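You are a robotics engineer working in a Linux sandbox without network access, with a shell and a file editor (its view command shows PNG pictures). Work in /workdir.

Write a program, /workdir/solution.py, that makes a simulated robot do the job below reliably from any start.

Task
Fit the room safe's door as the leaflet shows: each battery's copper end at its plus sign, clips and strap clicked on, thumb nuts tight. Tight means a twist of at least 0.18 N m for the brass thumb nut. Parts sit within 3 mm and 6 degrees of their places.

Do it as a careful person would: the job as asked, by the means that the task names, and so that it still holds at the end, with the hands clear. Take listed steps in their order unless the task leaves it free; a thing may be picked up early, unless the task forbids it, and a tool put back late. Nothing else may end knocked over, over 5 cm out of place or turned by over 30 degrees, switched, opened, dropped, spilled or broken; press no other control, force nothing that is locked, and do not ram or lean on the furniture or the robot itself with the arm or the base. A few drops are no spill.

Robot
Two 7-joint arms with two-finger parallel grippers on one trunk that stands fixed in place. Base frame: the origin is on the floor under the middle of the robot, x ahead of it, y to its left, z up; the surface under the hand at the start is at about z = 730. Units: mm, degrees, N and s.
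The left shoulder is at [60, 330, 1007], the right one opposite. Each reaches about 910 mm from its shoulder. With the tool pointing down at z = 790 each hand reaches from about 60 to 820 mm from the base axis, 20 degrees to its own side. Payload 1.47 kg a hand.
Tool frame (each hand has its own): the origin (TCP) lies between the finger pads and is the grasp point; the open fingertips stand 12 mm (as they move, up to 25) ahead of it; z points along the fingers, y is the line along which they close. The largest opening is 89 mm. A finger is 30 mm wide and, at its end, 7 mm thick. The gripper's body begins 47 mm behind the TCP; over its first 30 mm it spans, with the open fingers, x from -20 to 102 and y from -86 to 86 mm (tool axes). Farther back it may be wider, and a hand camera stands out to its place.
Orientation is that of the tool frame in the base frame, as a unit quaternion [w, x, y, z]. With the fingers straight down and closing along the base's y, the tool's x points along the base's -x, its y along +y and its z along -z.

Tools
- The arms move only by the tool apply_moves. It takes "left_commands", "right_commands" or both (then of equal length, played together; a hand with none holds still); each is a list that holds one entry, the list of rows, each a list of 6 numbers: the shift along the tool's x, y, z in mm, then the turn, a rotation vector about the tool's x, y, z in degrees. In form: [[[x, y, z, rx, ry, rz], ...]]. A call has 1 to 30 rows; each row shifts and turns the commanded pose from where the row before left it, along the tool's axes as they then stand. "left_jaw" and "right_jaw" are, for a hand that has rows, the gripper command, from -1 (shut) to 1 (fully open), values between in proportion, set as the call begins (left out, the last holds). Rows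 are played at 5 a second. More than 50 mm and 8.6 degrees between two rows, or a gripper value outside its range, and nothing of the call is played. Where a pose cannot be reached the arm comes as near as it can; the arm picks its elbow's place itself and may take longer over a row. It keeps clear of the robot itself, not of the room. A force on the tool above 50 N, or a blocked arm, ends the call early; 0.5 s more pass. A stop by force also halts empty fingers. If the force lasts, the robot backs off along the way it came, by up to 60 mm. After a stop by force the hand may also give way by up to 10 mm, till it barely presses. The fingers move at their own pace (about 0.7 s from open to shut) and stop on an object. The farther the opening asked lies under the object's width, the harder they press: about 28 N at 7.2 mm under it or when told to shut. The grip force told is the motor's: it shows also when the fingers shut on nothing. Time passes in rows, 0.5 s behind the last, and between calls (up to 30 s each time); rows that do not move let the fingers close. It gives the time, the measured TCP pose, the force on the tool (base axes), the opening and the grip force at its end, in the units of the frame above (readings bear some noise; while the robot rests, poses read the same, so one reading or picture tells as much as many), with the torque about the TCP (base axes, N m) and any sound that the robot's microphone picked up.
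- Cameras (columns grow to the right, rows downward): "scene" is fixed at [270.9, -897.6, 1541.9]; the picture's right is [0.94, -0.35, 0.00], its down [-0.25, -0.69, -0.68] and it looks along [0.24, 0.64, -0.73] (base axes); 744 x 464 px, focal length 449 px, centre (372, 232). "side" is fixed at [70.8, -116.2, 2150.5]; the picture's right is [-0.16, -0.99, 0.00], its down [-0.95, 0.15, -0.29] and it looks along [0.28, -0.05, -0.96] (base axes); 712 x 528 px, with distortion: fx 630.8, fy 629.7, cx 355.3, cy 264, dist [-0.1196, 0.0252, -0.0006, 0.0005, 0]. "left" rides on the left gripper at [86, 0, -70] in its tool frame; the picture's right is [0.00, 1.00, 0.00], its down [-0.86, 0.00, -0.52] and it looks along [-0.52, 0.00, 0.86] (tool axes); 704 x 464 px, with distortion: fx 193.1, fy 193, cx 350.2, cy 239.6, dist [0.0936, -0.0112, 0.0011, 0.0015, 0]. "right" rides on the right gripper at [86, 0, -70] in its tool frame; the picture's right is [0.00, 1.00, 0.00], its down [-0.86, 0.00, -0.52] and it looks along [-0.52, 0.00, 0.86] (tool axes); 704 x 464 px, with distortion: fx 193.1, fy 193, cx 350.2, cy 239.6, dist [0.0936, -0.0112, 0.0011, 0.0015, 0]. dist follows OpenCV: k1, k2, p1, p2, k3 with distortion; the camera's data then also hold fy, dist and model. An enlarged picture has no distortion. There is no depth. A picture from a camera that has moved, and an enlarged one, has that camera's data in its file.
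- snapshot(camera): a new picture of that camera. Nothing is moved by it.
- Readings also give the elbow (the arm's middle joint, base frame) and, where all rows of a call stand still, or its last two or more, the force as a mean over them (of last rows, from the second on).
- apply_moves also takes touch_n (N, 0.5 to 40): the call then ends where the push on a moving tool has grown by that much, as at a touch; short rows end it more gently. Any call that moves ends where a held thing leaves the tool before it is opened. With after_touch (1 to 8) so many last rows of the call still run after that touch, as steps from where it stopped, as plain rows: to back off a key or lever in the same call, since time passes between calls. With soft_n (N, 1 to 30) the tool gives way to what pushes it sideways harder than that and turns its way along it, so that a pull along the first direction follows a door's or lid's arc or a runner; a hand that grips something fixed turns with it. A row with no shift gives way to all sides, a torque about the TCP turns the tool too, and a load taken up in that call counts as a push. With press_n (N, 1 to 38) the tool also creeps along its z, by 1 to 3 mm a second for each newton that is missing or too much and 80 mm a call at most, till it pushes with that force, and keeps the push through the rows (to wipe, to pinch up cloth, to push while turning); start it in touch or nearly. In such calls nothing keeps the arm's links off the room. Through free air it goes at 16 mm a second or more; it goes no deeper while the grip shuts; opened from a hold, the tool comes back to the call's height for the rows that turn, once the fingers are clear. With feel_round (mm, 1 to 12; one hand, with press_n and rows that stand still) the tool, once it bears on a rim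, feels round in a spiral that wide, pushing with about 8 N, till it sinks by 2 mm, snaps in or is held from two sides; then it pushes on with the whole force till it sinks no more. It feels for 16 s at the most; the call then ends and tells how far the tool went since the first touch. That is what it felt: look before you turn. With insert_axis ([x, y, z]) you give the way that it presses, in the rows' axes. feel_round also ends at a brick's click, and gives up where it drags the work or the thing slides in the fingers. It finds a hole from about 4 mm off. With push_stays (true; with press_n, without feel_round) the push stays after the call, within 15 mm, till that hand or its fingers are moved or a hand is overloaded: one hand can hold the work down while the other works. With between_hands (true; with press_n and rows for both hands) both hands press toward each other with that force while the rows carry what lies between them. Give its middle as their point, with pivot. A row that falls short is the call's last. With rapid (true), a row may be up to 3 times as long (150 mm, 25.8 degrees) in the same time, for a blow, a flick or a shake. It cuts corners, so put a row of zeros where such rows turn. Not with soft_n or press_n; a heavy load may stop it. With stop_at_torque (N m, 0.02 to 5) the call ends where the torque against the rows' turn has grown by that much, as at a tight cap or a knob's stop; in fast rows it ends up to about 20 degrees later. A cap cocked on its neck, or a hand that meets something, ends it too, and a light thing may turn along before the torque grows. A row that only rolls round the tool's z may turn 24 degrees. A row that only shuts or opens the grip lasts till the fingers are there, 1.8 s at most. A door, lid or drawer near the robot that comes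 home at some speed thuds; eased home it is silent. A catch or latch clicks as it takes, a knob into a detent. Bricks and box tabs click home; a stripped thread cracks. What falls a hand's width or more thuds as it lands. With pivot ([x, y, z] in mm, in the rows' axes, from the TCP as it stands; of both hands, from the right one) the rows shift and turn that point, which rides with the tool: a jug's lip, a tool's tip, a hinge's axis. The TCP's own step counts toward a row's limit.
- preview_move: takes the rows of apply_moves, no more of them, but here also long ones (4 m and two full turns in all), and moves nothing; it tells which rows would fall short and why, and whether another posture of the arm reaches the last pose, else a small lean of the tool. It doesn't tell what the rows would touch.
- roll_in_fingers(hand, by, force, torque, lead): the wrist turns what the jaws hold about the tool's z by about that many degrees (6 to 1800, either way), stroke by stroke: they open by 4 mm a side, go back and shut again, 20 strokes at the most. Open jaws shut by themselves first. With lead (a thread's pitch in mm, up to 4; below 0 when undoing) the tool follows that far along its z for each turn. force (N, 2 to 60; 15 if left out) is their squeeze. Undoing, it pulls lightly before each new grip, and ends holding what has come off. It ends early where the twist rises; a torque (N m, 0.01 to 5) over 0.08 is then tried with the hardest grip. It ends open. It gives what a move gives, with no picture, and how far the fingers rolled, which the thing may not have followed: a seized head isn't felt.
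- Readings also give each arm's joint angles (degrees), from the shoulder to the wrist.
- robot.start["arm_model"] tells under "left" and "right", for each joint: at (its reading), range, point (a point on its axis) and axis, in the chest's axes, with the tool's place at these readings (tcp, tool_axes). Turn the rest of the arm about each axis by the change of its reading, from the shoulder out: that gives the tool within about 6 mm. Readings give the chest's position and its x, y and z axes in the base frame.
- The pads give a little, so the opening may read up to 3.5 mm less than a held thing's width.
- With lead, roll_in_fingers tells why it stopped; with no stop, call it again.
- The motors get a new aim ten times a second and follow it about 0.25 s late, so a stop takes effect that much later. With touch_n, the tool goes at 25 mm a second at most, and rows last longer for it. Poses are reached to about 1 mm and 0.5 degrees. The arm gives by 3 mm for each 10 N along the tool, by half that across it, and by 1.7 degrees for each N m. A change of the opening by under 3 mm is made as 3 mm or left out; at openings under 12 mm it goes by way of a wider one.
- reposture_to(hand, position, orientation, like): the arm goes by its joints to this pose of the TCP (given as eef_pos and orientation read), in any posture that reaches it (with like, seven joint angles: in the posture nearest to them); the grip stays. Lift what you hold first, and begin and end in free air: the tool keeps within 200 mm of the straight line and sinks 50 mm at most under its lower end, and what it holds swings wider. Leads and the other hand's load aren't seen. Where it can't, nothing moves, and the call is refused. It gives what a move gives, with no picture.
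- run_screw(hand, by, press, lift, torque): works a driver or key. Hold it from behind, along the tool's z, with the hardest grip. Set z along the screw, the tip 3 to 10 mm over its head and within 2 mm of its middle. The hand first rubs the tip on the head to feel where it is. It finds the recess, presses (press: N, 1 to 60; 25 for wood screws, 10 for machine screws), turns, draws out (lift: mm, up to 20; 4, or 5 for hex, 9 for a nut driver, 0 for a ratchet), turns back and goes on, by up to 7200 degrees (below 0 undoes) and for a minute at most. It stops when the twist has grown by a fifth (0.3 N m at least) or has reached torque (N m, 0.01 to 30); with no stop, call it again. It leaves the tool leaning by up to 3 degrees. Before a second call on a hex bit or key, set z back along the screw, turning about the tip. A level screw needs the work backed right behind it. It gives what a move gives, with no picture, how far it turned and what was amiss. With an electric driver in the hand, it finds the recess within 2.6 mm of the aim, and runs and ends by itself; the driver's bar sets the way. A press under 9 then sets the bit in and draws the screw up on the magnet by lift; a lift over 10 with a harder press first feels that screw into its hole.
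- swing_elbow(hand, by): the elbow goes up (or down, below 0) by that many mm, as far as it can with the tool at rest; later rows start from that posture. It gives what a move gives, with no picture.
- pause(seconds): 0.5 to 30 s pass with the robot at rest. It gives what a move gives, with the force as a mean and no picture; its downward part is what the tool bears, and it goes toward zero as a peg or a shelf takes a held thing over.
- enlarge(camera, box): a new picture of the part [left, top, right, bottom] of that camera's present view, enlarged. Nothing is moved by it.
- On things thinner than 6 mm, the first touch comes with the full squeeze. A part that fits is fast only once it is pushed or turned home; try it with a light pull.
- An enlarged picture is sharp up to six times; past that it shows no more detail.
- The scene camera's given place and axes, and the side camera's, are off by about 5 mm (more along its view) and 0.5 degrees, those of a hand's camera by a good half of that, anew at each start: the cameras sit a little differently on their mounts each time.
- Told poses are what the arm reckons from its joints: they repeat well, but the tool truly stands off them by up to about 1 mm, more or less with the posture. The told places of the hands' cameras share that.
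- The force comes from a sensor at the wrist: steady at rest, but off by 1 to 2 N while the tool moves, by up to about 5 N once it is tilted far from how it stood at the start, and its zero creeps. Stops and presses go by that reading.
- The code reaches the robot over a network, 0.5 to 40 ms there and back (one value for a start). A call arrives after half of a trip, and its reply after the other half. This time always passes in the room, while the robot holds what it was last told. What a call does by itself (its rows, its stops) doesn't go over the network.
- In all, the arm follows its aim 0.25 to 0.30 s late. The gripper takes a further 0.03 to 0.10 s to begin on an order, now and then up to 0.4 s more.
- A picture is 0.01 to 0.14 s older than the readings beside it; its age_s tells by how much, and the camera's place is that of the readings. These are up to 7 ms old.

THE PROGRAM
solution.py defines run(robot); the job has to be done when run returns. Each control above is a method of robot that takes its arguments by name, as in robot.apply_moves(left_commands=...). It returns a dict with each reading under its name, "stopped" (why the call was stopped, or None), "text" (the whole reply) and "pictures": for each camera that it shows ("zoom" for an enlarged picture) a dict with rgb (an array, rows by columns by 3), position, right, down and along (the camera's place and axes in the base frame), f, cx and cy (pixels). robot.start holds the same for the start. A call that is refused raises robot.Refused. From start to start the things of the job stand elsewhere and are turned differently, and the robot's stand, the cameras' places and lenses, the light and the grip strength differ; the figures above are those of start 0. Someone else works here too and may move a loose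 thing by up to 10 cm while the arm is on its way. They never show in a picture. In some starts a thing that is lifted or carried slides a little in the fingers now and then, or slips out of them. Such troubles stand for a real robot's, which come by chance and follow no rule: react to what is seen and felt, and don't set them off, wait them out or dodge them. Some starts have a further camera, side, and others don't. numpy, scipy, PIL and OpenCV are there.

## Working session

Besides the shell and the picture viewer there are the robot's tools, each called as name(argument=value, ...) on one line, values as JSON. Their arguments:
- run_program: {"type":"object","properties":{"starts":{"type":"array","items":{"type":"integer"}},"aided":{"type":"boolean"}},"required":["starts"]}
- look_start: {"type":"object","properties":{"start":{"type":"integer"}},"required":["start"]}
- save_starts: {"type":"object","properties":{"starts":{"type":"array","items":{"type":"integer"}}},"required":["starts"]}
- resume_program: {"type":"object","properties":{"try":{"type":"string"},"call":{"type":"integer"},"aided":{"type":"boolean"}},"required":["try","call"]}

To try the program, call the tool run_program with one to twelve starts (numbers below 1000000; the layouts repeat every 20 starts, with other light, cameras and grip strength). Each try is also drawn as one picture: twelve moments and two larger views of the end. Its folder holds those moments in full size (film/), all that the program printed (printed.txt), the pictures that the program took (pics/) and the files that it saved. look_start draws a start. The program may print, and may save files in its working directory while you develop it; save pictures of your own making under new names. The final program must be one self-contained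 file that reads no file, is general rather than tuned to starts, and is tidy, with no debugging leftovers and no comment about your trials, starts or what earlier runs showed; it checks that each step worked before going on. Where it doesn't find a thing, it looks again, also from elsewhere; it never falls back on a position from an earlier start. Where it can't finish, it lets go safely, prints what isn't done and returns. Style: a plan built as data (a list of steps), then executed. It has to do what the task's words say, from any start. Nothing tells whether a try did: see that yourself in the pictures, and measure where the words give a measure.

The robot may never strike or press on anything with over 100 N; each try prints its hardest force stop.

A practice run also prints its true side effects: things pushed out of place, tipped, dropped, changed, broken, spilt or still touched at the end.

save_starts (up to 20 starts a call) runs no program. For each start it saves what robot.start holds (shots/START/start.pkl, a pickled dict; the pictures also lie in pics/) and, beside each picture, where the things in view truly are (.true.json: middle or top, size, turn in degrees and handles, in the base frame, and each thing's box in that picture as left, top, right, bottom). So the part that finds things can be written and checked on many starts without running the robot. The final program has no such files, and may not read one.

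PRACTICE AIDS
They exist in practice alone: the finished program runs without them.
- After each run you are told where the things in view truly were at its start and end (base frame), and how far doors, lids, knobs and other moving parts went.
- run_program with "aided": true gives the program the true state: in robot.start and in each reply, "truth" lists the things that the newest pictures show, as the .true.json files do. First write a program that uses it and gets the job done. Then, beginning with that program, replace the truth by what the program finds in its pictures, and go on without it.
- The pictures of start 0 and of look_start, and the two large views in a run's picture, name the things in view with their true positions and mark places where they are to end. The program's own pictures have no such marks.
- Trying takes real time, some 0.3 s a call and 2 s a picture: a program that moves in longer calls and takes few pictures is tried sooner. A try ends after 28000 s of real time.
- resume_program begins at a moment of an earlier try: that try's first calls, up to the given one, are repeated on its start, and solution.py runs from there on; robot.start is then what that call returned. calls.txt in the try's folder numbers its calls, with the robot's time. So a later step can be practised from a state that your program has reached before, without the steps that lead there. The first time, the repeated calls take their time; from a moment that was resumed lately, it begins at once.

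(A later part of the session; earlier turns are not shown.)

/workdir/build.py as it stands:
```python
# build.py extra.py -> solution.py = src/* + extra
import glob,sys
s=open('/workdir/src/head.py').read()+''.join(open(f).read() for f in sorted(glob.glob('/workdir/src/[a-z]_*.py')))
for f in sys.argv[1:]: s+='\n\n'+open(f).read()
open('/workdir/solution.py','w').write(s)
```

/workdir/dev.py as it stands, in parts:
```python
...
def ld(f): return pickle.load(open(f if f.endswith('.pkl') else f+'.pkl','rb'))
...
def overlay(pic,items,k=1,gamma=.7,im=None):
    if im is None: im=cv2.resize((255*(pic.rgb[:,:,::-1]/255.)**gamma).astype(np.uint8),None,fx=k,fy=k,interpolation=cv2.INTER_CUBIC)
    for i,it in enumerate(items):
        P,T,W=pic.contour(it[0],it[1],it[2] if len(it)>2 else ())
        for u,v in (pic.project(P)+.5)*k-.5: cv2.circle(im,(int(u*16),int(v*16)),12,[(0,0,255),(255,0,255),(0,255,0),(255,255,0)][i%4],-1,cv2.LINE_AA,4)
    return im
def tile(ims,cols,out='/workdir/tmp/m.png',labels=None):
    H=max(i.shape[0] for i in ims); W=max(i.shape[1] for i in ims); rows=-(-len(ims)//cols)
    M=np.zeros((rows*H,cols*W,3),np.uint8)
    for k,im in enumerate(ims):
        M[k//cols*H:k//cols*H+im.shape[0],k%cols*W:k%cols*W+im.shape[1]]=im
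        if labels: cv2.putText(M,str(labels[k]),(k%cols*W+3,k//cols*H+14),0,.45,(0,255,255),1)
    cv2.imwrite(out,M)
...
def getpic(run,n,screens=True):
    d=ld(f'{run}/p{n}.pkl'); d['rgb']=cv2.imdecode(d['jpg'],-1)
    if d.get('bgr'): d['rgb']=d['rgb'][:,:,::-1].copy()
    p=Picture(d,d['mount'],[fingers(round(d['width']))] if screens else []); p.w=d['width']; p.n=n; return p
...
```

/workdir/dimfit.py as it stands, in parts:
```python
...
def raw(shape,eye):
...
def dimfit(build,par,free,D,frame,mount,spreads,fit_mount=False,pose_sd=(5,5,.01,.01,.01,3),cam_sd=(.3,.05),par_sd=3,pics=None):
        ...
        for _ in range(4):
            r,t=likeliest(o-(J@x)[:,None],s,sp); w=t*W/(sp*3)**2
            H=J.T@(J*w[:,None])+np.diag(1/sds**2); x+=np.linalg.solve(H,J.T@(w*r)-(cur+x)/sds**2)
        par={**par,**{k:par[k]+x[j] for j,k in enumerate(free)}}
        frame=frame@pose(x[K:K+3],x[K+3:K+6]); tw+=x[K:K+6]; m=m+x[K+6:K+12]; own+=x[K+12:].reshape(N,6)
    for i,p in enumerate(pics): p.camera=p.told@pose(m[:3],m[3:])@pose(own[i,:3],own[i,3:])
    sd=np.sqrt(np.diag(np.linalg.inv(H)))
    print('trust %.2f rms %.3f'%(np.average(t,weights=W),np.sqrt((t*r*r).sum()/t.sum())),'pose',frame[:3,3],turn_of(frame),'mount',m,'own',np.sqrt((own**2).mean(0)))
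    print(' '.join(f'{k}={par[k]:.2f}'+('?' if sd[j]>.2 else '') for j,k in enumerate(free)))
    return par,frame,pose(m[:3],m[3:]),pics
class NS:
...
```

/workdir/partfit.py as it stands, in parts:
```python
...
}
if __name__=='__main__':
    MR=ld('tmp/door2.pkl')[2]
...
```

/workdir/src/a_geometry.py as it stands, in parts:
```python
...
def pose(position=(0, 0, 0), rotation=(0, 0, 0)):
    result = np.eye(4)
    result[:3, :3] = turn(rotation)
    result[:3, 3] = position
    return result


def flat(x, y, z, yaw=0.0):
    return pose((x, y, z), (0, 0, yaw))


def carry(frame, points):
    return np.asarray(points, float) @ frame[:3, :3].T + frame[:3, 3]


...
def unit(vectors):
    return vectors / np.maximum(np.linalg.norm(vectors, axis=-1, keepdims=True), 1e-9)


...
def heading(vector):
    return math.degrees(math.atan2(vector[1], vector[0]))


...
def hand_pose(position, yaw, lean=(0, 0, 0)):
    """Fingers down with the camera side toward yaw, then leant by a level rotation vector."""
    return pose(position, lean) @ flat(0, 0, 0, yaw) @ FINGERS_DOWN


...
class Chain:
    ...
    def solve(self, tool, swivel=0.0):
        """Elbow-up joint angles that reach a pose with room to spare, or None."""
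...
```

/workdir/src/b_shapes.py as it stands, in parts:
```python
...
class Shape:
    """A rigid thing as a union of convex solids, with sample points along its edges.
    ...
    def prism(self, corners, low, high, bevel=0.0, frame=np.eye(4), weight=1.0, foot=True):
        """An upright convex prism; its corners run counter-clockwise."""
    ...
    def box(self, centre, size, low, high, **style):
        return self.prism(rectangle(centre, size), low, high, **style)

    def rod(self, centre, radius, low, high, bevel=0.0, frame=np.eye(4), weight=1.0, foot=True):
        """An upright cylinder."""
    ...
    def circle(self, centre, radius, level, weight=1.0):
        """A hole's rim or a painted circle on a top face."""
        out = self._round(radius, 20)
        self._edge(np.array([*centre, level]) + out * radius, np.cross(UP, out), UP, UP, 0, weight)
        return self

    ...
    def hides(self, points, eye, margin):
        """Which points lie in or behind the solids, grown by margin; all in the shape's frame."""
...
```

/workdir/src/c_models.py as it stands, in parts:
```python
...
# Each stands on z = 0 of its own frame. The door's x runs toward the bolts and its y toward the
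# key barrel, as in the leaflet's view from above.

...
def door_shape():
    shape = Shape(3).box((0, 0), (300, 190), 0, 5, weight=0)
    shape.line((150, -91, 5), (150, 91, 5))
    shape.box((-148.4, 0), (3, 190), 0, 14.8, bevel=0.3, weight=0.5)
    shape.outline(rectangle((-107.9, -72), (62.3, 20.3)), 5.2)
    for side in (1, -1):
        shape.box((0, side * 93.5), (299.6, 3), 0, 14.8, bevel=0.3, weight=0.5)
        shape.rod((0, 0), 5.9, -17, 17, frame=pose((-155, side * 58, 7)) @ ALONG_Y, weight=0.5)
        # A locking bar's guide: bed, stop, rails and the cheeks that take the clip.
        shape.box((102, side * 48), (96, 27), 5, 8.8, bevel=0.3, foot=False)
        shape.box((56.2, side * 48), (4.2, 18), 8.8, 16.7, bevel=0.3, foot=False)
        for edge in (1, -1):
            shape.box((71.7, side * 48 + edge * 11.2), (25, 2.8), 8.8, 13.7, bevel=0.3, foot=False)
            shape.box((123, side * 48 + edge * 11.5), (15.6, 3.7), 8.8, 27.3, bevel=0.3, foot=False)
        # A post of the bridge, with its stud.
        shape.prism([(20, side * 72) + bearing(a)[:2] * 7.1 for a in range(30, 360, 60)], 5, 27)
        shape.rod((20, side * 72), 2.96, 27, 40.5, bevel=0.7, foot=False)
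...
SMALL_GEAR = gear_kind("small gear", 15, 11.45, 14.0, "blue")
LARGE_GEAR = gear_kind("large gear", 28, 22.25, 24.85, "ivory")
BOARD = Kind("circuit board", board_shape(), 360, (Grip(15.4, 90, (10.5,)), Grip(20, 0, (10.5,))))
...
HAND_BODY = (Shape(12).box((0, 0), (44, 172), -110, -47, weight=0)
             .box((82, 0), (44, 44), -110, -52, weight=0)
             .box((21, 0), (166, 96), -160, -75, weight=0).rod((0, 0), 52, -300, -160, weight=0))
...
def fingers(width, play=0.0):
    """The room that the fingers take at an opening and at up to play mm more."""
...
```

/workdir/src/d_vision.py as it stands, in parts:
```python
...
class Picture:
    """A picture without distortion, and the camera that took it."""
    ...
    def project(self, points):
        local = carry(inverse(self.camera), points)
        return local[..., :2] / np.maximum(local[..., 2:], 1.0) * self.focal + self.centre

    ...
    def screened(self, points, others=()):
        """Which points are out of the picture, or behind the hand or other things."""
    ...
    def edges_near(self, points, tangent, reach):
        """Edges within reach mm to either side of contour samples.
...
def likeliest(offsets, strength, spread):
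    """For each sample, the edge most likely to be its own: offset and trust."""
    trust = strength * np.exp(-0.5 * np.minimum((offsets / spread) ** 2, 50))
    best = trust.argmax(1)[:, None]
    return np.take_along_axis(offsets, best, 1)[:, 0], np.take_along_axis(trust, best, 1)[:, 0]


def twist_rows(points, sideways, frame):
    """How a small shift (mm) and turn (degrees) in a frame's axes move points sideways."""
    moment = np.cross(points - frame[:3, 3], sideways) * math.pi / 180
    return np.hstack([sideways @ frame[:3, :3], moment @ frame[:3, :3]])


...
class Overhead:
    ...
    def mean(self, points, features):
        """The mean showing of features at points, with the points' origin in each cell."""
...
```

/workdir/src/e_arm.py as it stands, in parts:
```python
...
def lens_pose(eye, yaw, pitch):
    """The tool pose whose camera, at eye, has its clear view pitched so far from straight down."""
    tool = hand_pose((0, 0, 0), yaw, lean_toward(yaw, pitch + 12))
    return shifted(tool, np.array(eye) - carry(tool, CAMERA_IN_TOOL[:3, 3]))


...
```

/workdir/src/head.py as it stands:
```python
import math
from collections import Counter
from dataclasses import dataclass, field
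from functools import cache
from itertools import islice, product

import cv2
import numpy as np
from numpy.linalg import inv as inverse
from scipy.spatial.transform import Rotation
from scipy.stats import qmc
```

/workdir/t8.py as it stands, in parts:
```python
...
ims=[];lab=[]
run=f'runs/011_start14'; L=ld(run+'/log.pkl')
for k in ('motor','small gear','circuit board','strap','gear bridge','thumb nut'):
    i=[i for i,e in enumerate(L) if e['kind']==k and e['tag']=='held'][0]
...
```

View /workdir/tmp/m.png

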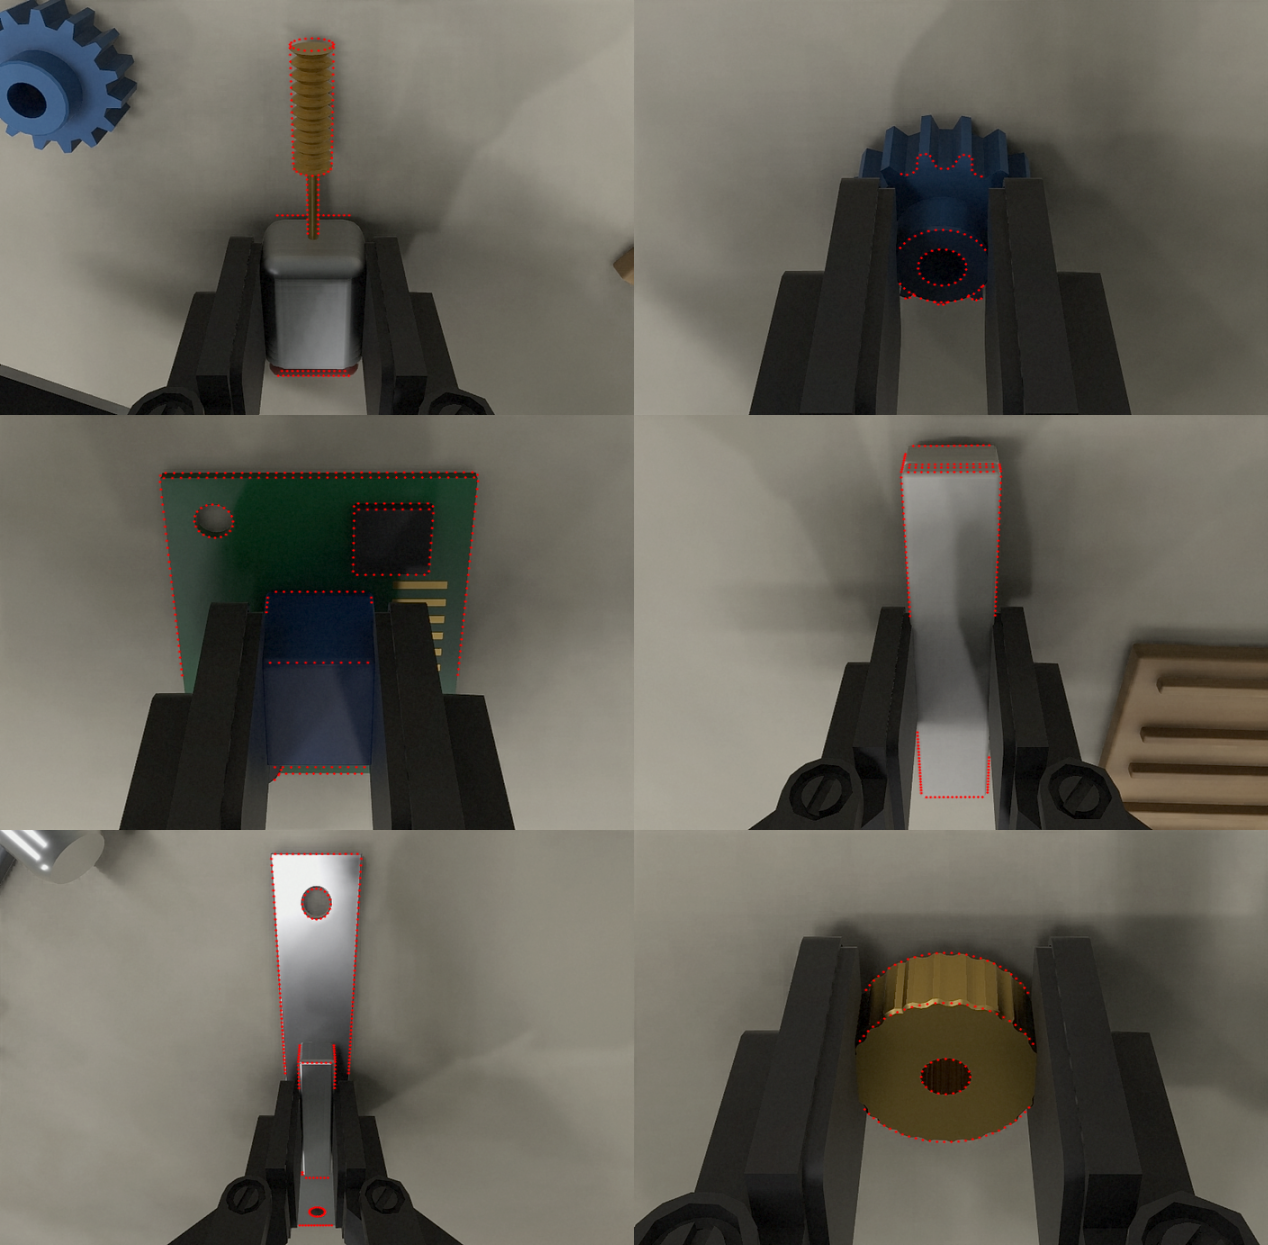

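```bash
cd /workdir && cat > refit.py <<'EOF'
from dimfit import *
def refit(build,par,free,obs,spreads,par_sd=1.5):
    """obs: (picture, frame, others, sd6)"""
    p0=dict(par); K=len(free); own=np.zeros((len(obs),6))
    for sp in spreads:
        S=build(par); Sd=[]
        for k in free:
            for e in (1e-4,-1e-4):
                s=build({**par,k:par[k]+e})
                if len(s.edges)==len(S.edges): break
            Sd.append((s,e))
        data=[]
        for i,(p,f0,others,sd6) in enumerate(obs):
            frame=f0@pose(own[i,:3],own[i,3:])
            eye=carry(inverse(frame),p.camera[:3,3]); P,T,W,keep=raw(S,eye); keep&=W>0
            keep[keep]=~p.screened(carry(frame,P[keep]),others); keep[keep]=~S.hides(P[keep]+unit(eye-P[keep])*1.5,eye,-.1)
            if keep.sum()<10: continue
            Pw=carry(frame,P[keep]); sd,o,s=p.edges_near(Pw,T[keep]@frame[:3,:3].T,max(2.5*sp,.8))
            A=np.stack([(((raw(s2,eye)[0]-P)[keep]@frame[:3,:3].T)*sd).sum(1)/e for s2,e in Sd],1) if K else np.zeros((len(Pw),0))
            data.append((i,A,twist_rows(Pw,sd,frame),o,s,W[keep],np.array(sd6,float)))
        x=np.zeros(K); y=np.zeros_like(own); cur=np.array([par[k]-p0[k] for k in free])
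        for _ in range(4):
            H=np.eye(K)/par_sd**2; g=-(cur+x)/par_sd**2; back=[]; T=0;Wt=0;R=0
            for i,A,B,o,s,W,sd6 in data:
                r,t=likeliest(o-(A@x+B@y[i])[:,None],s,sp); w=t*W/(sp*3)**2; T+=(t*W).sum(); Wt+=W.sum(); R+=(t*W*r*r).sum()
                C=np.linalg.inv(B.T@(B*w[:,None])+np.diag(1/sd6**2)); E=A.T@(B*w[:,None]); b=B.T@(w*r)-(own[i]+y[i])/sd6**2
                H+=A.T@(A*w[:,None])-E@C@E.T; g+=A.T@(w*r)-E@C@b; back.append((i,C,E,b))
            dx=np.linalg.solve(H,g) if K else x; x=x+dx
            for i,C,E,b in back: y[i]+=C@(b-E.T@dx)
        par={**par,**{k:par[k]+x[j] for j,k in enumerate(free)}}; own+=y
    sd=np.sqrt(np.diag(np.linalg.inv(H))) if K else []
    print('n %d trust %.2f rms %.3f'%(len(data),T/Wt,(R/T)**.5),'own mean',own.mean(0),'sd',own.std(0))
    print('  '+' '.join(f'{k}={par[k]:.2f}'+('?' if sd[j]>.15 else '') for j,k in enumerate(free)),flush=True)
    return par,[o[1]@pose(w[:3],w[3:]) for o,w in zip(obs,own)]
RUNS=[f'runs/011_start{s}' for s in (14,13,5,2)]+[f'runs/009_start{s}' for s in (15,)]
def part_obs(name,runs=RUNS,most=40):
    obs=[]
    for run in runs:
        L=ld(run+'/log.pkl')
        for i,e in enumerate(L):
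            if e['kind']!=name: continue
            f=e['frame']
            if e['tag'] in('see','held'): obs.append((run,e['n'],flat(f[0,3],f[1,3],729.6,heading(f[:3,0])),(3,3,.5,.2,.2,2)))
            elif e['tag']=='load' and L[i-1]['tag']=='held':
                obs.append((run,e['n'],e['camera']@inverse(L[i-1]['camera'])@flat(*L[i-1]['frame'][:2,3],729.6,heading(L[i-1]['frame'][:3,0])),(2,2,.8,.5,.5,1)))
    obs=obs[::1+len(obs)//most] if len(obs)>most else obs
    return [(getpic(r,n),f,(),sd) for r,n,f,sd in obs]
def bar(p):
    p=NS(p); s=Shape(1.5)
    s.box((p.x0+p.hl/2,0),(p.hl,p.hw),0,p.hz,bevel=p.b); s.rod((p.px,0),p.pr,p.hz,p.pz,bevel=.7,foot=False)
    s.rod((0,0),p.r,p.x0+p.hl,p.x1,bevel=p.rb,frame=pose((0,0,p.az),(0,90,0)),foot=False); return s
def staple(p):
    p=NS(p); s=Shape(1)
    s.box((0,0),(p.w,p.l),p.h-p.t,p.h,bevel=p.b)
    for k in (1,-1): s.box((0,k*(p.l-p.lt)/2),(p.w,p.lt),0,p.h-p.b,bevel=p.b)
    return s
def plate(p):
    p=NS(p); s=Shape(1.5)
    s.box((0,0),(p.w,p.l),0,p.t,bevel=.2); s.box((0,0),(p.rw,p.rl),p.t,p.h,bevel=p.b,foot=False)
    for k in (1,-1): s.circle((0,k*p.hy),p.hr,p.t)
    return s
def gear(n):
  def f(p):
    p=NS(p); s=Shape(1)
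    s.rod((0,0),p.root,0,p.t,weight=0)
    for i in range(n): s.prism([(p.root-.3,-p.wr),(p.tip,-p.wt),(p.tip,p.wt),(p.root-.3,p.wr)],0,p.t,frame=flat(0,0,0,360*i/n))
    s.rod((0,0),p.r,p.t,p.h,bevel=.2,foot=False); s.circle((0,0),p.hr,p.h); return s
  return f
def nut(p):
    p=NS(p); s=Shape(1)
    s.rod((0,0),6,0,p.z,weight=0).rod((0,0),p.r,p.z,p.h,bevel=.3); s.circle((0,0),p.hr,p.h); return s
def motor(p):
    p=NS(p); s=Shape(1.2); A=pose((0,0,p.az),(0,90,0))
    s.box(((p.x0+p.x1)/2,0),(p.x1-p.x0,p.w),0,p.h,bevel=p.b); s.box((p.x0-p.cl/2,0),(p.cl,p.cw),p.az-p.ch/2,p.az+p.ch/2,bevel=1.)
    s.rod((0,0),p.sr,p.x1,p.w0,frame=A,foot=False); s.rod((0,0),p.wr,p.w0,p.w1,frame=A,weight=.5); return s
from partfit import barrel,board,batt
P={'locking bar':(bar,dict(x0=-54,hl=24.6,hw=18,hz=17.8,px=-41.8,pr=2.85,pz=30.5,r=8.8,x1=54.2,az=9,b=.5,rb=1.),['x0','hw','az']),
'clip':(staple,dict(w=15.9,l=33.6,h=15,t=4,lt=3,b=.8),['l']),
'strap':(staple,dict(w=18,l=94.4,h=14.3,t=4,lt=3,b=.8),['w']),
'yoke':(plate,dict(w=22,l=120,t=3.3,rw=14,rl=40,h=17.4,hy=48,hr=4.2,b=1.),['hy']),
'gear bridge':(plate,dict(w=23.6,l=168,t=3.8,rw=12,rl=56,h=17.4,hy=72,hr=3.95,b=1.),['hy']),
'key barrel':(barrel,dict(r=10,R=10.9,z1=20.5,h=25.4,r1=5.95,r2=3.7),[]),
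'thumb nut':(nut,dict(r=12.6,z=3.4,h=13.6,hr=3.2),[]),
'small gear':(gear(15),dict(root=11.45,tip=14,wr=1.45,wt=.75,t=9.8,r=6.8,h=16.9,hr=3.27),[]),
'large gear':(gear(28),dict(root=22.25,tip=24.85,wr=1.45,wt=.75,t=9.8,r=6.8,h=16.9,hr=3.27),[]),
'motor':(motor,dict(x0=-36,x1=-3.4,w=24,h=20,b=3,cl=3,cw=20,ch=16,az=10,sr=1.15,w0=14,w1=38.5,wr=3.85),['w','az','w1']),
'circuit board':(board,dict(l=58,w=44,t=1.5,rx=0,ry=0,rl=20,rw=16,h=18,cx=-19,cy=12,cr=5.9,cz=8.9,qx=19.4,qy=-10.4,q=11,qz=3.2,hx=22,hy=15,hr=2.75),['l']),
'battery':(batt,dict(r=7,x0=-25,x1=23.3,bx=8.5,nr=2.8,x2=24.8),['x0','r'])}
if __name__=='__main__':
    for name in sys.argv[1:] or P:
        b,par,fix=P[name]; obs=part_obs(name); print(name,end=' ')
        par,F=refit(b,par,[k for k in par if k not in fix],obs,[1,.7,.5,.35,.25,.2])
        S=b(par); tile([cv2.resize(overlay(obs[i][0],[(S,F[i])]),None,fx=.9,fy=.9,interpolation=cv2.INTER_AREA) for i in range(min(4,len(obs)))],2,f'tmp/fit_{name.split()[-1]}.png')
EOF
time python refit.py
```

```text
locking bar n 29 trust 0.65 rms 0.089 own mean [-0.15  0.08 -0.03  0.01  0.01  0.09] sd [0.33 0.5  0.32 0.04 0.15 0.48]
  hl=24.93? hz=18.49? px=-41.78? pr=2.92 pz=30.26? r=8.94 x1=54.24? b=1.50? rb=2.50?
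clip n 24 trust 0.65 rms 0.088 own mean [ 0.33 -0.11 -0.22 -0.    0.01  0.01] sd [0.73 0.29 0.21 0.01 0.15 0.11]
  w=14.72 h=15.07 t=4.99 lt=2.96 b=0.14
strap n 13 trust 0.67 rms 0.097 own mean [-0.02  0.5  -0.27  0.    0.02  0.03] sd [0.12 0.75 0.48 0.14 0.04 0.22]
  l=94.95? h=13.53? t=-0.02? lt=0.05 b=0.05
yoke n 12 trust 0.72 rms 0.112 own mean [-0.02 -0.16 -0.06 -0.03  0.    0.09] sd [0.05 0.32 0.42 0.19 0.04 0.15]
  w=21.37 l=119.54? t=3.88? rw=13.91 rl=39.56? h=16.96? hr=4.06 b=0.80?
gear bridge n 12 trust 0.76 rms 0.097 own mean [ 0.02 -0.22  0.01  0.04 -0.02  0.02] sd [0.08 0.46 0.36 0.12 0.04 0.09]
  w=23.20 l=167.13? t=3.74? rw=11.99 rl=55.31? h=17.01? hr=4.16 b=1.36?
key barrel n 12 trust 0.73 rms 0.095 own mean [-0.32 -0.33  0.02  0.06 -0.01 -0.09] sd [0.15 0.52 0.26 0.08 0.17 0.15]
  r=10.16 R=10.80 z1=19.57 h=24.93 r1=6.00 r2=3.67
thumb nut n 26 trust 0.69 rms 0.128 own mean [-0.11  0.01 -0.02  0.01 -0.    0.05] sd [0.13 0.3  0.15 0.05 0.02 0.13]
  r=12.62 z=3.44? h=13.75? hr=3.26
small gear n 14 trust 0.68 rms 0.064 own mean [-0.09 -0.3  -0.   -0.01 -0.03 -0.09] sd [0.17 0.19 0.14 0.03 0.05 0.12]
  root=11.59 tip=13.98 wr=1.41 wt=0.73 t=9.96 r=6.65 h=17.01 hr=3.29
large gear n 12 trust 0.63 rms 0.067 own mean [-0.22 -0.22 -0.04 -0.06  0.01 -0.03] sd [0.09 0.18 0.52 0.08 0.1  0.12]
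  root=22.54 tip=24.88 wr=1.48 wt=0.72 t=9.95 r=6.62 h=16.96 hr=3.27
motor n 9 trust 0.70 rms 0.099 own mean [ 0.16 -0.01  0.11 -0.01  0.06  0.04] sd [0.94 0.09 0.31 0.01 0.1  0.18]
  x0=-37.93? x1=-4.07? h=18.99? b=3.47? cl=1.63? cw=21.20? ch=17.03? sr=1.06 w0=14.47? wr=3.93
circuit board n 12 trust 0.81 rms 0.068 own mean [-0.08  0.   -0.14 -0.01 -0.11 -0.01] sd [0.13 0.01 0.53 0.05 0.05 0.05]
  w=43.82 t=1.45 rx=-0.01 ry=0.03 rl=19.74 rw=16.02 h=17.81 cx=-19.05 cy=11.98 cr=5.95 cz=8.78? qx=19.46 qy=-10.43 q=10.95 qz=3.24 hx=21.99 hy=14.96 hr=2.70
battery n 26 trust 0.75 rms 0.089 own mean [-0.03 -0.11  0.07 -0.   -0.01 -0.05] sd [0.2  0.8  0.3  0.01 0.03 0.28]
  x1=23.23 bx=8.72 nr=2.74? x2=24.72?
real	0m14.820s
user	0m14.714s
sys	0m0.319s
```

```bash
cd /workdir && cat > redoor.py <<'EOF'
from refit import *
from doorfit import door
DP=dict(pz=5,L=150,Wd=95,rz=14.8,rt=3,gy=48,gx0=54,gw=27,gz=8.8,sx=56.2,st=4.2,sw=18,sz=16.7,rx=71.7,rl=25,ry=11.2,rtk=2.8,rz2=13.7,cx=123,cl=15.6,cy=11.5,ct=3.7,cz=27.3,
 px=20,py=72,hr=7.1,hz=27,sr=2.96,stz=40.5,g1x=20,g1y=4,g2x=20,g2y=-33,wr=7,wz=7,pr=2.9,pinz=24.8,kx=-52,ky=71.7,kr=14,ki=11,kz=13.8,
 mx=-30,my=34,ml=44,mw=31,mil=37.4,miw=25.4,mz=9.8,bx=-34,by=-50,bdx=22,bdy=15,br=4.4,br2=2.9,bz=11,bpr=1.9,bpz=18,
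 hx=-110,hy=0,hp=22,hfz=7.4,dl=43.9,dw=8,hl=58,hw=88,het=3,hez=16.7,hst=3.2,hsz=13.6,dvw=5.7,dvz=13,tl=17.8,ty=42.5,tt=2.9,tz=22.3,lx=-107.9,ly=-72,ll=62.3,lw=20.3,hgx=-155,hgr=5.9,hgz=7,hgy=58,hgl=34)
obs=[]
for run in RUNS[:4]:
    L=ld(run+'/log.pkl'); fitted=[]
    for i,e in enumerate(L):
        if e['tag']=='seated': fitted.append((KN[e['kind']].shape,e['frame']))
        if e['tag']=='door' and L[i+1]['tag']=='seated':
            obs.append((getpic(run,e['n']),e['frame'],fitted+[(KN[L[i-1]['kind']].shape,L[i-1]['frame'])],(1,1,1.5,.3,.3,.5)))
    f=[e for e in L if e['tag']=='door'][0]['frame']
    obs.append((getpic(run,11),f,[],(3,3,2,.3,.3,.5)))
par,F=refit(door,DP,[],obs,[1,.7,.5])
obs=[(o[0],f,o[2],o[3]) for o,f in zip(obs,F)]
par,F=refit(door,DP,[k for k in DP if k not in('L','gy','py','pz')],obs,[.7,.5,.35,.25,.2])
pickle.dump(par,open('tmp/door5.pkl','wb'))
EOF
time python redoor.py
```

```text
n 72 trust 0.83 rms 0.174 own mean [ 0.01  0.01 -0.01  0.01 -0.   -0.  ] sd [0.07 0.26 0.08 0.05 0.03 0.02]
  
n 72 trust 0.74 rms 0.097 own mean [ 0.    0.01 -0.13 -0.01 -0.01  0.  ] sd [0.06 0.11 0.1  0.06 0.05 0.04]
  Wd=95.10 rz=14.73 rt=2.93 gx0=53.95 gw=26.94 gz=8.82 sx=56.37 st=4.33 sw=17.87 sz=16.73 rx=71.57 rl=25.01? ry=11.16 rtk=2.95 rz2=13.94 cx=123.05 cl=15.34 cy=11.44 ct=3.86 cz=27.59 px=19.99 hr=7.04 hz=27.04 sr=2.95 stz=40.36? g1x=20.03 g1y=4.03 g2x=20.02 g2y=-33.03 wr=6.94 wz=7.14 pr=2.96 pinz=24.54? kx=-52.01 ky=72.14 kr=13.92 ki=10.35 kz=13.70 mx=-29.96 my=34.07 ml=43.91 mw=31.17 mil=37.36 miw=25.47 mz=9.88 bx=-34.00 by=-50.00 bdx=22.00 bdy=15.01 br=4.40 br2=2.93 bz=10.97 bpr=1.94 bpz=17.97 hx=-110.00 hy=0.02 hp=21.99 hfz=7.25 dl=43.80 dw=8.01 hl=58.06 hw=88.07 het=2.87 hez=16.84 hst=3.33 hsz=13.80 dvw=5.73 dvz=13.77 tl=17.96? ty=42.55 tt=2.93 tz=22.34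 lx=-107.97 ly=-72.00 ll=62.16 lw=20.17 hgx=-155.06? hgr=5.88? hgz=6.91? hgy=57.98? hgl=34.04?
real	0m44.831s
user	0m45.580s
sys	0m0.196s
```

```bash
cd /workdir && cat > t8.py <<'EOF'
from dev import *
ims=[]
for k,s,tag,j in (('clip',14,'load',0),('strap',14,'seated',0),('strap',14,'see',0),('motor',14,'seated',0),('motor',5,'load',0),('thumb nut',14,'seated',0)):
    run=f'runs/011_start{s}'; L=ld(run+'/log.pkl')
    i=[i for i,e in enumerate(L) if e['kind']==k and e['tag']==tag][j]
    p=getpic(run,L[i]['n']); ims.append(overlay(p,[],gamma=.55))
tile(ims,2)
EOF
python t8.py
```

```text
(no output)
```

View /workdir/tmp/m.png

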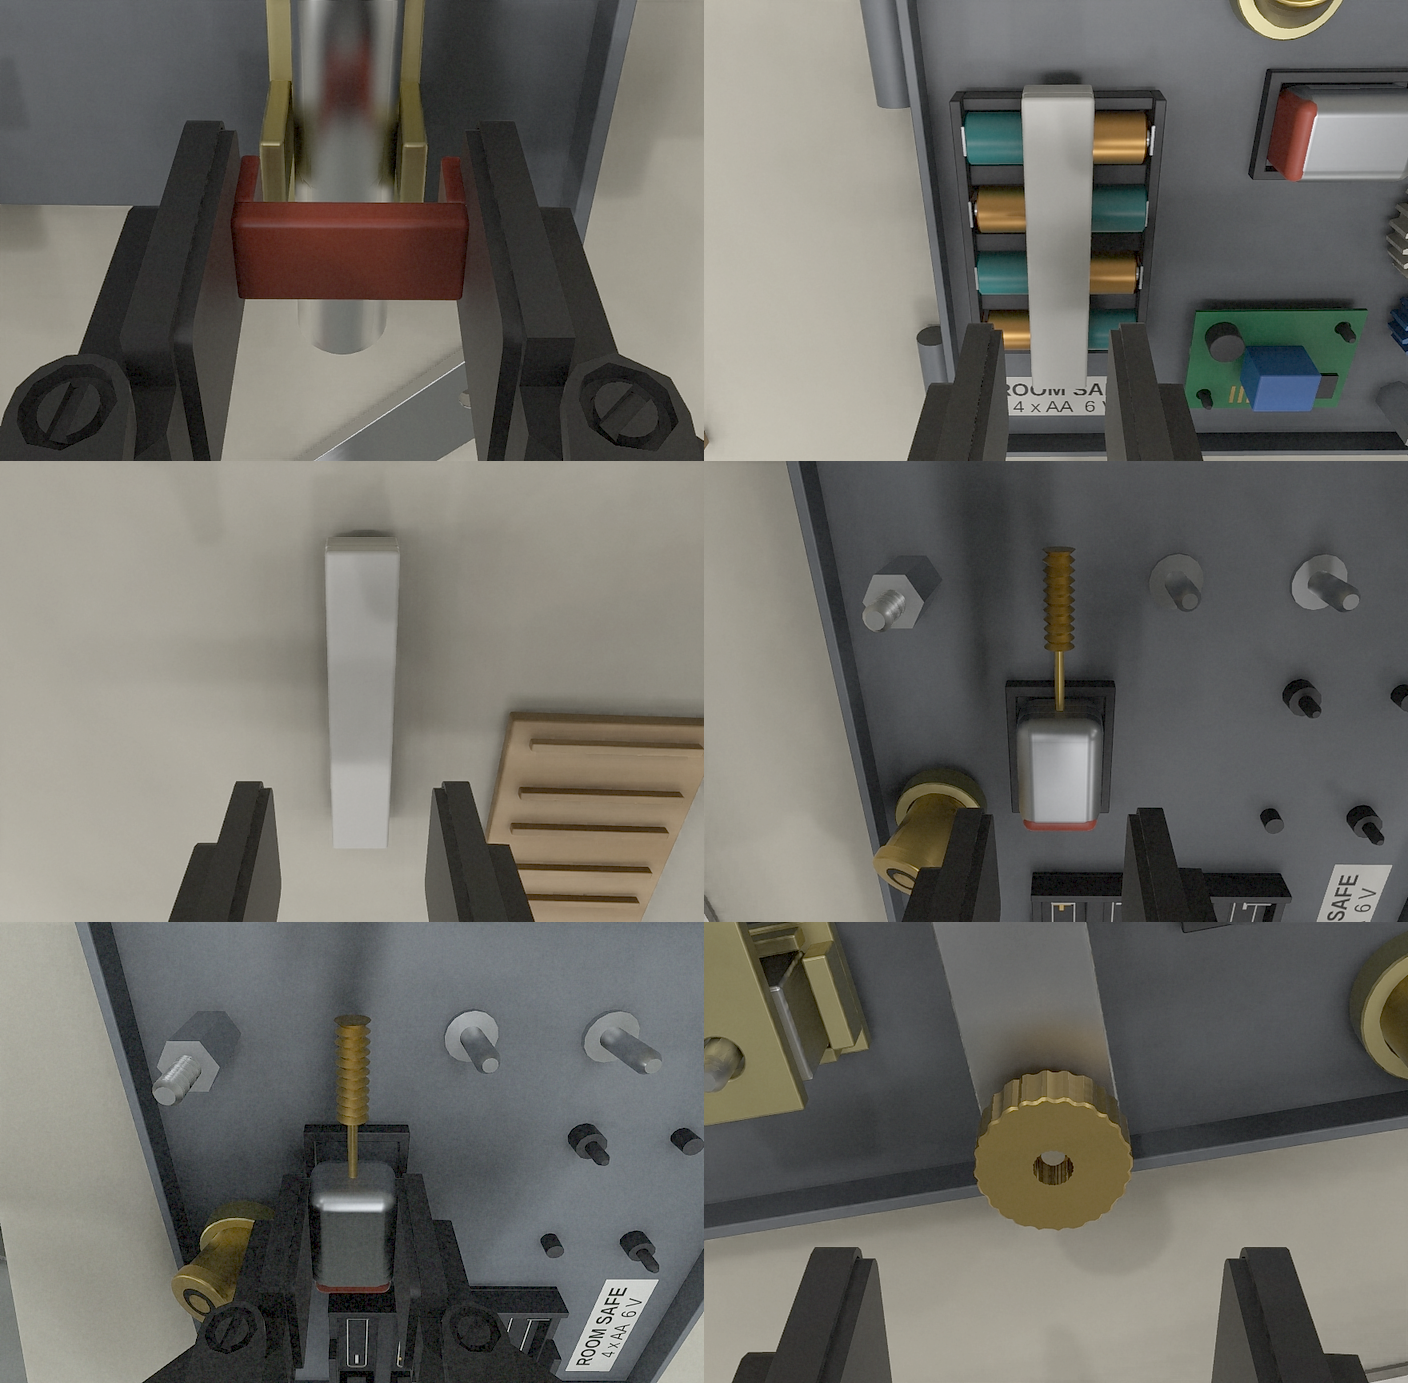

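```bash
cd /workdir && cat > t8.py <<'EOF'
from refit import *
ims=[]
for name,upd,fix in (('clip',dict(b=1.,t=5,w=16),['b']),('strap',dict(b=1.,t=4,h=14),['b','t','lt']),('locking bar',dict(b=1.,rb=1.5,r=9,hz=18,hl=24.5),['b','rb','hz']),('motor',dict(b=3.5,x0=-36,x1=-3.5,cl=3,cw=22,ch=18),['b','h']),('yoke',dict(b=1.,t=4,h=17),['b']),('gear bridge',dict(b=1.,t=4,h=17),['b'])):
    b,par,f0=P[name]; par={**par,**upd}; obs=part_obs(name); print(name,end=' ')
    par,F=refit(b,par,[k for k in par if k not in fix+f0],obs,[.7,.5,.35,.25,.2])
    if name in('clip','strap','motor','locking bar'):
        S=b(par); ims+=[overlay(obs[i][0],[(S,F[i])])[:,140:570] for i in (0,2)]
tile(ims[:6],3)
EOF
python t8.py
```

```text
clip n 24 trust 0.83 rms 0.072 own mean [ 0.22 -0.11 -0.07 -0.    0.01  0.02] sd [0.48 0.29 0.16 0.01 0.05 0.08]
  w=15.32 h=15.40 t=5.27 lt=3.27
strap n 13 trust 0.72 rms 0.091 own mean [-0.01  0.41 -0.04 -0.03  0.    0.02] sd [0.13 0.19 0.35 0.09 0.01 0.24]
  l=95.18? h=13.81?
locking bar n 29 trust 0.66 rms 0.091 own mean [ 0.17  0.08 -0.05  0.01  0.04  0.08] sd [0.33 0.5  0.31 0.04 0.14 0.49]
  hl=24.85 px=-41.98? pr=2.92 pz=30.24? r=8.95 x1=53.50?
motor n 9 trust 0.67 rms 0.102 own mean [-0.15  0.03  0.05 -0.01  0.02 -0.08] sd [0.54 0.07 0.24 0.01 0.09 0.14]
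  x0=-36.96? x1=-4.16? cl=2.34? cw=21.78? ch=17.95? sr=1.08 w0=14.55? wr=3.94
yoke n 12 trust 0.72 rms 0.112 own mean [-0.02 -0.15 -0.06 -0.02  0.    0.09] sd [0.04 0.32 0.42 0.19 0.04 0.15]
  w=21.38 l=119.52? t=3.87? rw=13.94 rl=39.71? h=16.98? hr=4.06
gear bridge n 12 trust 0.75 rms 0.100 own mean [ 0.01 -0.22  0.01  0.03 -0.02  0.02] sd [0.06 0.46 0.37 0.12 0.04 0.08]
  w=23.20 l=167.13? t=3.74? rw=11.95 rl=55.32? h=16.79? hr=4.16
```

View /workdir/tmp/m.png

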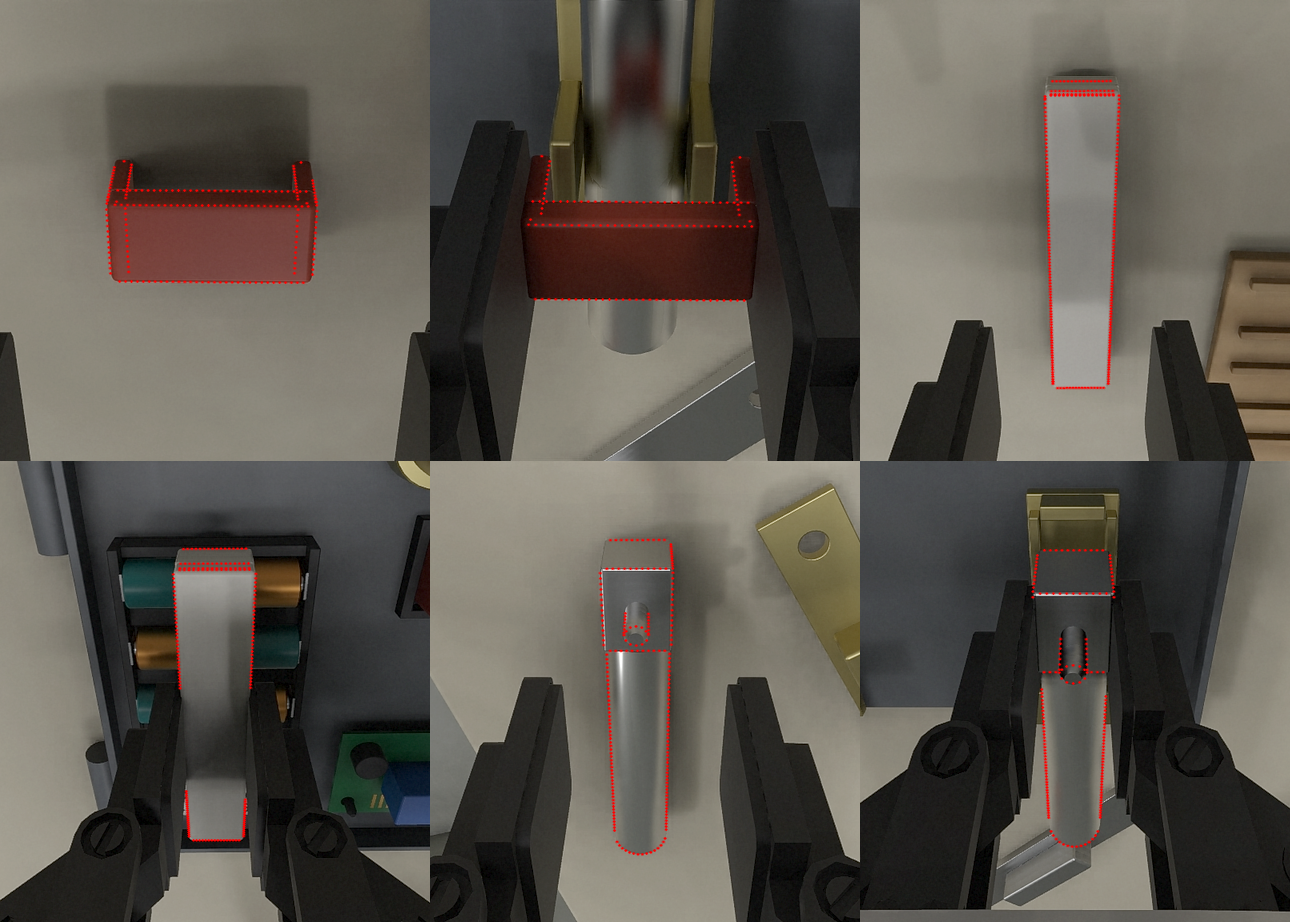

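```bash
cd /workdir && tail -6 runs/011_start13/calls.txt; cat > x_tmp.py <<'EOF'
import pickle
def run(robot):
    def pr(r): print(r['stopped'],'|',[l for l in r['text'].split('\n') if not l.startswith(('left_','chest','right_ori','right_elb'))]); return r
    pr(robot.start)
    pr(robot.roll_in_fingers(hand='right',by=1800,force=15,torque=0.28,lead=1.0))
    pr(robot.apply_moves(right_commands=[[[0,0,0,0,0,-20]]*5]))
    pr(robot.apply_moves(right_commands=[[[0,0,0,0,0,0]]*3],right_jaw=-1))
    pr(robot.apply_moves(right_commands=[[[0,0,0,0,0,1]]*20],stop_at_torque=0.25))
    pr(robot.pause(seconds=0.5))
    pr(robot.apply_moves(right_commands=[[[0,0,0,0,0,1]]*4]))
    pr(robot.pause(seconds=0.5))
    pr(robot.apply_moves(right_commands=[[[0,0,0,0,0,0]]],right_jaw=-.1))
    r=pr(robot.apply_moves(right_commands=[[[0,0,-40,0,0,0]]*4]))
    def q(T):
        x,y,z,w=Rotation.from_matrix(T[:3,:3]).as_quat().tolist(); return [w,x,y,z]
    R=hand_pose((420,-120,950),0); robot.reposture_to(hand='right',position=R[:3,3].tolist(),orientation=q(R),like=[30,15,0,100,0,65,30])
    L=lens_pose((420,170,1060),-90,65); robot.reposture_to(hand='left',position=L[:3,3].tolist(),orientation=q(L))
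    out=[]
    for turn_,jaw in ((0,-.6),(90,-.6),(0,1),(90,-.6)):
        r=robot.apply_moves(right_commands=[[[0,0,0,0,0,turn_/5]]*5],right_jaw=jaw)
        r2=robot.enlarge(camera='left',box=[174,20,526,252]); out.append((r2['pictures']['zoom'],{k:v for k,v in r.items() if k.startswith('right')}))
    pickle.dump(out,open('hand.pkl','wb'))
EOF
python build.py x_tmp.py
```

```text
422 666.0 s apply_moves
423 726.7 s roll_in_fingers
424 785.5 s roll_in_fingers
425 786.2 s apply_moves
426 787.1 s apply_moves
427 787.1 s enlarge
```

resume_program(try="011_start13", call=424)

```text
start 13: the program ran to its end; ended at 845 s after 19 calls; force stops 0; side effects: none; picture: runs/012_start13/film.png
truly, at the start (base frame, mm): safe door middle [508.0, -244.0, 750.0], turned -170.0 degrees; locking bar middle [365.0, -443.0, 745.0], turned 49.0 degrees; locking bar middle [418.0, -661.0, 745.0], turned 40.0 degrees; yoke middle [599.0, -609.0, 738.0], turned 135.0 degrees; large gear middle [414.0, 59.0, 738.0], turned 102.0 degrees; small gear middle [409.0, 222.0, 738.0], turned 128.0 degrees; worm motor middle [492.0, -43.0, 740.0], turned -103.0 degrees; circuit board middle [476.0, 151.0, 739.0], turned -4.0 degrees; key barrel middle [416.0, 138.0, 743.0], turned -163.0 degrees; double-a battery middle [583.0, -75.0, 737.0], turned 89.0 degrees; double-a battery middle [526.0, 59.0, 743.0], turned -88.0 degrees; double-a battery middle [716.0, 45.0, 737.0], turned -31.0 degrees; double-a battery middle [697.0, 102.0, 737.0], turned 176.0 degrees; gear bridge middle [509.0, -500.0, 738.0], turned 77.0 degrees; guide clip middle [339.0, -644.0, 737.0], turned 157.0 degrees; guide clip middle [360.0, -571.0, 737.0], turned -94.0 degrees
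truly, at the end (base frame, mm): safe door middle [508.0, -244.0, 750.0], turned -170.0 degrees; locking bar middle [400.0, -312.0, 754.0], turned -170.0 degrees; locking bar middle [382.0, -218.0, 754.0], turned -170.0 degrees; yoke middle [432.0, -257.0, 765.0], turned -170.0 degrees; large gear middle [483.0, -252.0, 745.0], turned 57.0 degrees; small gear middle [477.0, -216.0, 745.0], turned 92.0 degrees; worm motor middle [518.0, -277.0, 745.0], turned -169.0 degrees; circuit board middle [527.0, -189.0, 750.0], turned -170.0 degrees; key barrel middle [566.0, -306.0, 748.0], turned 144.0 degrees; double-a battery middle [617.0, -258.0, 744.0], turned -170.0 degrees; double-a battery middle [608.0, -214.0, 744.0], turned -170.0 degrees; double-a battery middle [612.0, -237.0, 744.0], turned 10.0 degrees; double-a battery middle [605.0, -193.0, 744.0], turned 10.0 degrees; gear bridge middle [483.0, -249.0, 765.0], turned -169.0 degrees; guide clip middle [373.0, -219.0, 755.0], turned -170.0 degrees; guide clip middle [390.0, -314.0, 755.0], turned 10.0 degrees
', 'right_contact_force: [2.5, -0.4, -0.5]', 'right_mean force: [1.88, -0.33, -0.53]', 'right_wrist_torque: [-0.05, 0.0, -0.03]', 'right_width: 25.2', 'right_grip_force: 26.6', 'right_joint angles: [-1.0, 13.1, 20.7, 135.4, -7.1, 32.7, -67.8]', "right joints allow a turn about the tool's z of: [290.0, -140.0]"]
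stopped in row 13 (right hand): the torque grew by the amount asked; the commanded pose is now the measured one | ['time: 825.9', 'right_eef_pos: [470.2, -177.1, 786.5]', 'right_contact_force: [1.4, 0.3, -0.4]', 'right_wrist_torque: [0.1, 0.09, -0.14]', 'right_width: 24.0', 'right_grip_force: 26.7', 'right_joint angles: [0.8, 13.0, 19.0, 135.6, -6.6, 32.2, -56.6]', "right joints allow a turn about the tool's z of: [240.0, -160.0]", 'stopped in row 13 (right hand): the torque grew by the amount asked; the commanded pose is now the measured one']
None | ['time: 826.9', 'right_eef_pos: [470.2, -177.1, 786.5]', 'right_contact_force: [-0.2, 0.1, 0.2]', 'right_mean force: [0.64, 0.16, 0.05]', 'right_wrist_torque: [-0.02, -0.08, 0.07]', 'right_width: 24.0', 'right_grip_force: 26.7', 'right_joint angles: [0.8, 13.0, 19.0, 135.6, -6.7, 32.2, -56.6]']
None | ['time: 828.2', 'right_eef_pos: [470.1, -177.0, 786.4]', 'right_contact_force: [0.5, -0.3, -0.2]', 'right_wrist_torque: [-0.03, 0.02, 0.43]', 'right_width: 24.4', 'right_grip_force: 26.8', 'right_joint angles: [1.3, 12.9, 18.6, 135.7, -6.6, 32.0, -53.7]', "right joints allow a turn about the tool's z of: [240.0, -160.0]"]
None | ['time: 829.2', 'right_eef_pos: [470.1, -177.0, 786.4]', 'right_contact_force: [0.8, -0.4, -0.5]', 'right_mean force: [0.49, -0.32, 0.02]', 'right_wrist_torque: [0.03, 0.02, 0.14]', 'right_width: 24.4', 'right_grip_force: 26.9', 'right_joint angles: [1.3, 12.9, 18.5, 135.7, -6.6, 32.0, -53.4]']
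None | ['time: 830.1', 'right_eef_pos: [470.1, -177.0, 786.4]', 'right_contact_force: [0.3, -0.2, -0.2]', 'right_mean force: [0.27, -0.17, -0.27]', 'right_wrist_torque: [0.0, 0.04, 0.0]', 'right_width: 40.4', 'right_grip_force: 0.0', 'right_joint angles: [1.4, 12.9, 18.5, 135.7, -6.5, 32.0, -52.9]', "right joints allow a turn about the tool's z of: [240.0, -160.0]"]
None | ['time: 831.4', 'right_eef_pos: [469.7, -178.8, 945.9]', 'right_contact_force: [0.4, -0.5, -0.6]', 'right_wrist_torque: [0.04, 0.05, -0.01]', 'right_width: 40.0', 'right_grip_force: 0.1', 'right_joint angles: [-0.1, -5.4, 19.6, 126.3, 2.8, 58.5, -59.9]', "right joints allow a turn about the tool's z of: [230.0, -110.0]"]
```

```bash
cd /workdir; head -3 runs/012_start13/printed.txt | cut -c1-900; cat runs/012_start13/calls.txt | tail -19 | head -4; cat > t8.py <<'EOF'
from dev import *
D=ld('runs/012_start13/hand.pkl'); ims=[]
for d,r in D:
    p=Picture(d); w,x,y,z=r['right_orientation']; T=pose(r['right_eef_pos']); T[:3,:3]=Rotation.from_quat([x,y,z,w]).as_matrix()
    im=overlay(p,[],gamma=.5)
    for S in (HAND_BODY,fingers(round(r['right_width']))):
        for u,v in p.project(carry(T,S.hull[::2])): cv2.circle(im,(int(u),int(v)),0,(0,0,255),-1)
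    ims.append(im)
tile(ims,2)
EOF
python t8.py
```

```text
None | ['time: 785.5', 'right_eef_pos: [469.9, -177.8, 788.9]', 'right_contact_force: [0.3, -0.3, -0.4]', 'right_mean force: [0.3, -0.23, -0.46]', 'right_wrist_torque: [0.02, 0.03, -0.01]', 'right_width: 37.2', 'right_grip_force: 0.0', 'right_joint angles: [28.6, 12.1, -8.2, 135.5, 4.0, 32.7, 158.8]', 'fingers rolled: 910.0', 'strokes: 6']
the twist at the wrist rose to the torque asked for | ['time: 819.6', 'right_eef_pos: [470.0, -177.5, 786.7]', 'right_contact_force: [0.5, -0.2, -0.4]', 'right_mean force: [0.43, -0.14, -0.66]', 'right_wrist_torque: [0.01, 0.08, 0.0]', 'right_width: 37.2', 'right_grip_force: 0.1', 'right_joint angles: [12.4, 12.5, 7.6, 135.3, -1.2, 32.6, 28.1]', 'fingers rolled: 273.0', 'strokes: 4', 'stopped: the twist at the wrist rose to the torque asked for']
None | ['time: 821.2', 'right_eef_pos: [469.6, -177.7, 787.1]', 'right_contact_force: [0.4, 0.1, -0.6]', 'right_wrist_torque: [-0.03, 0.06, -0.01]', 'right_width: 37.2', 'right_grip_force: 0.0', 'right_joint angles: [-1.0, 13.1, 20.7, 135.4, -7.0, 32.9, -67.8]', "right joints allow a turn about the tool's z of: [290.0, -140.0]"]
425 819.6 s roll_in_fingers
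426 821.2 s apply_moves
427 822.5 s apply_moves
428 825.9 s apply_moves
```

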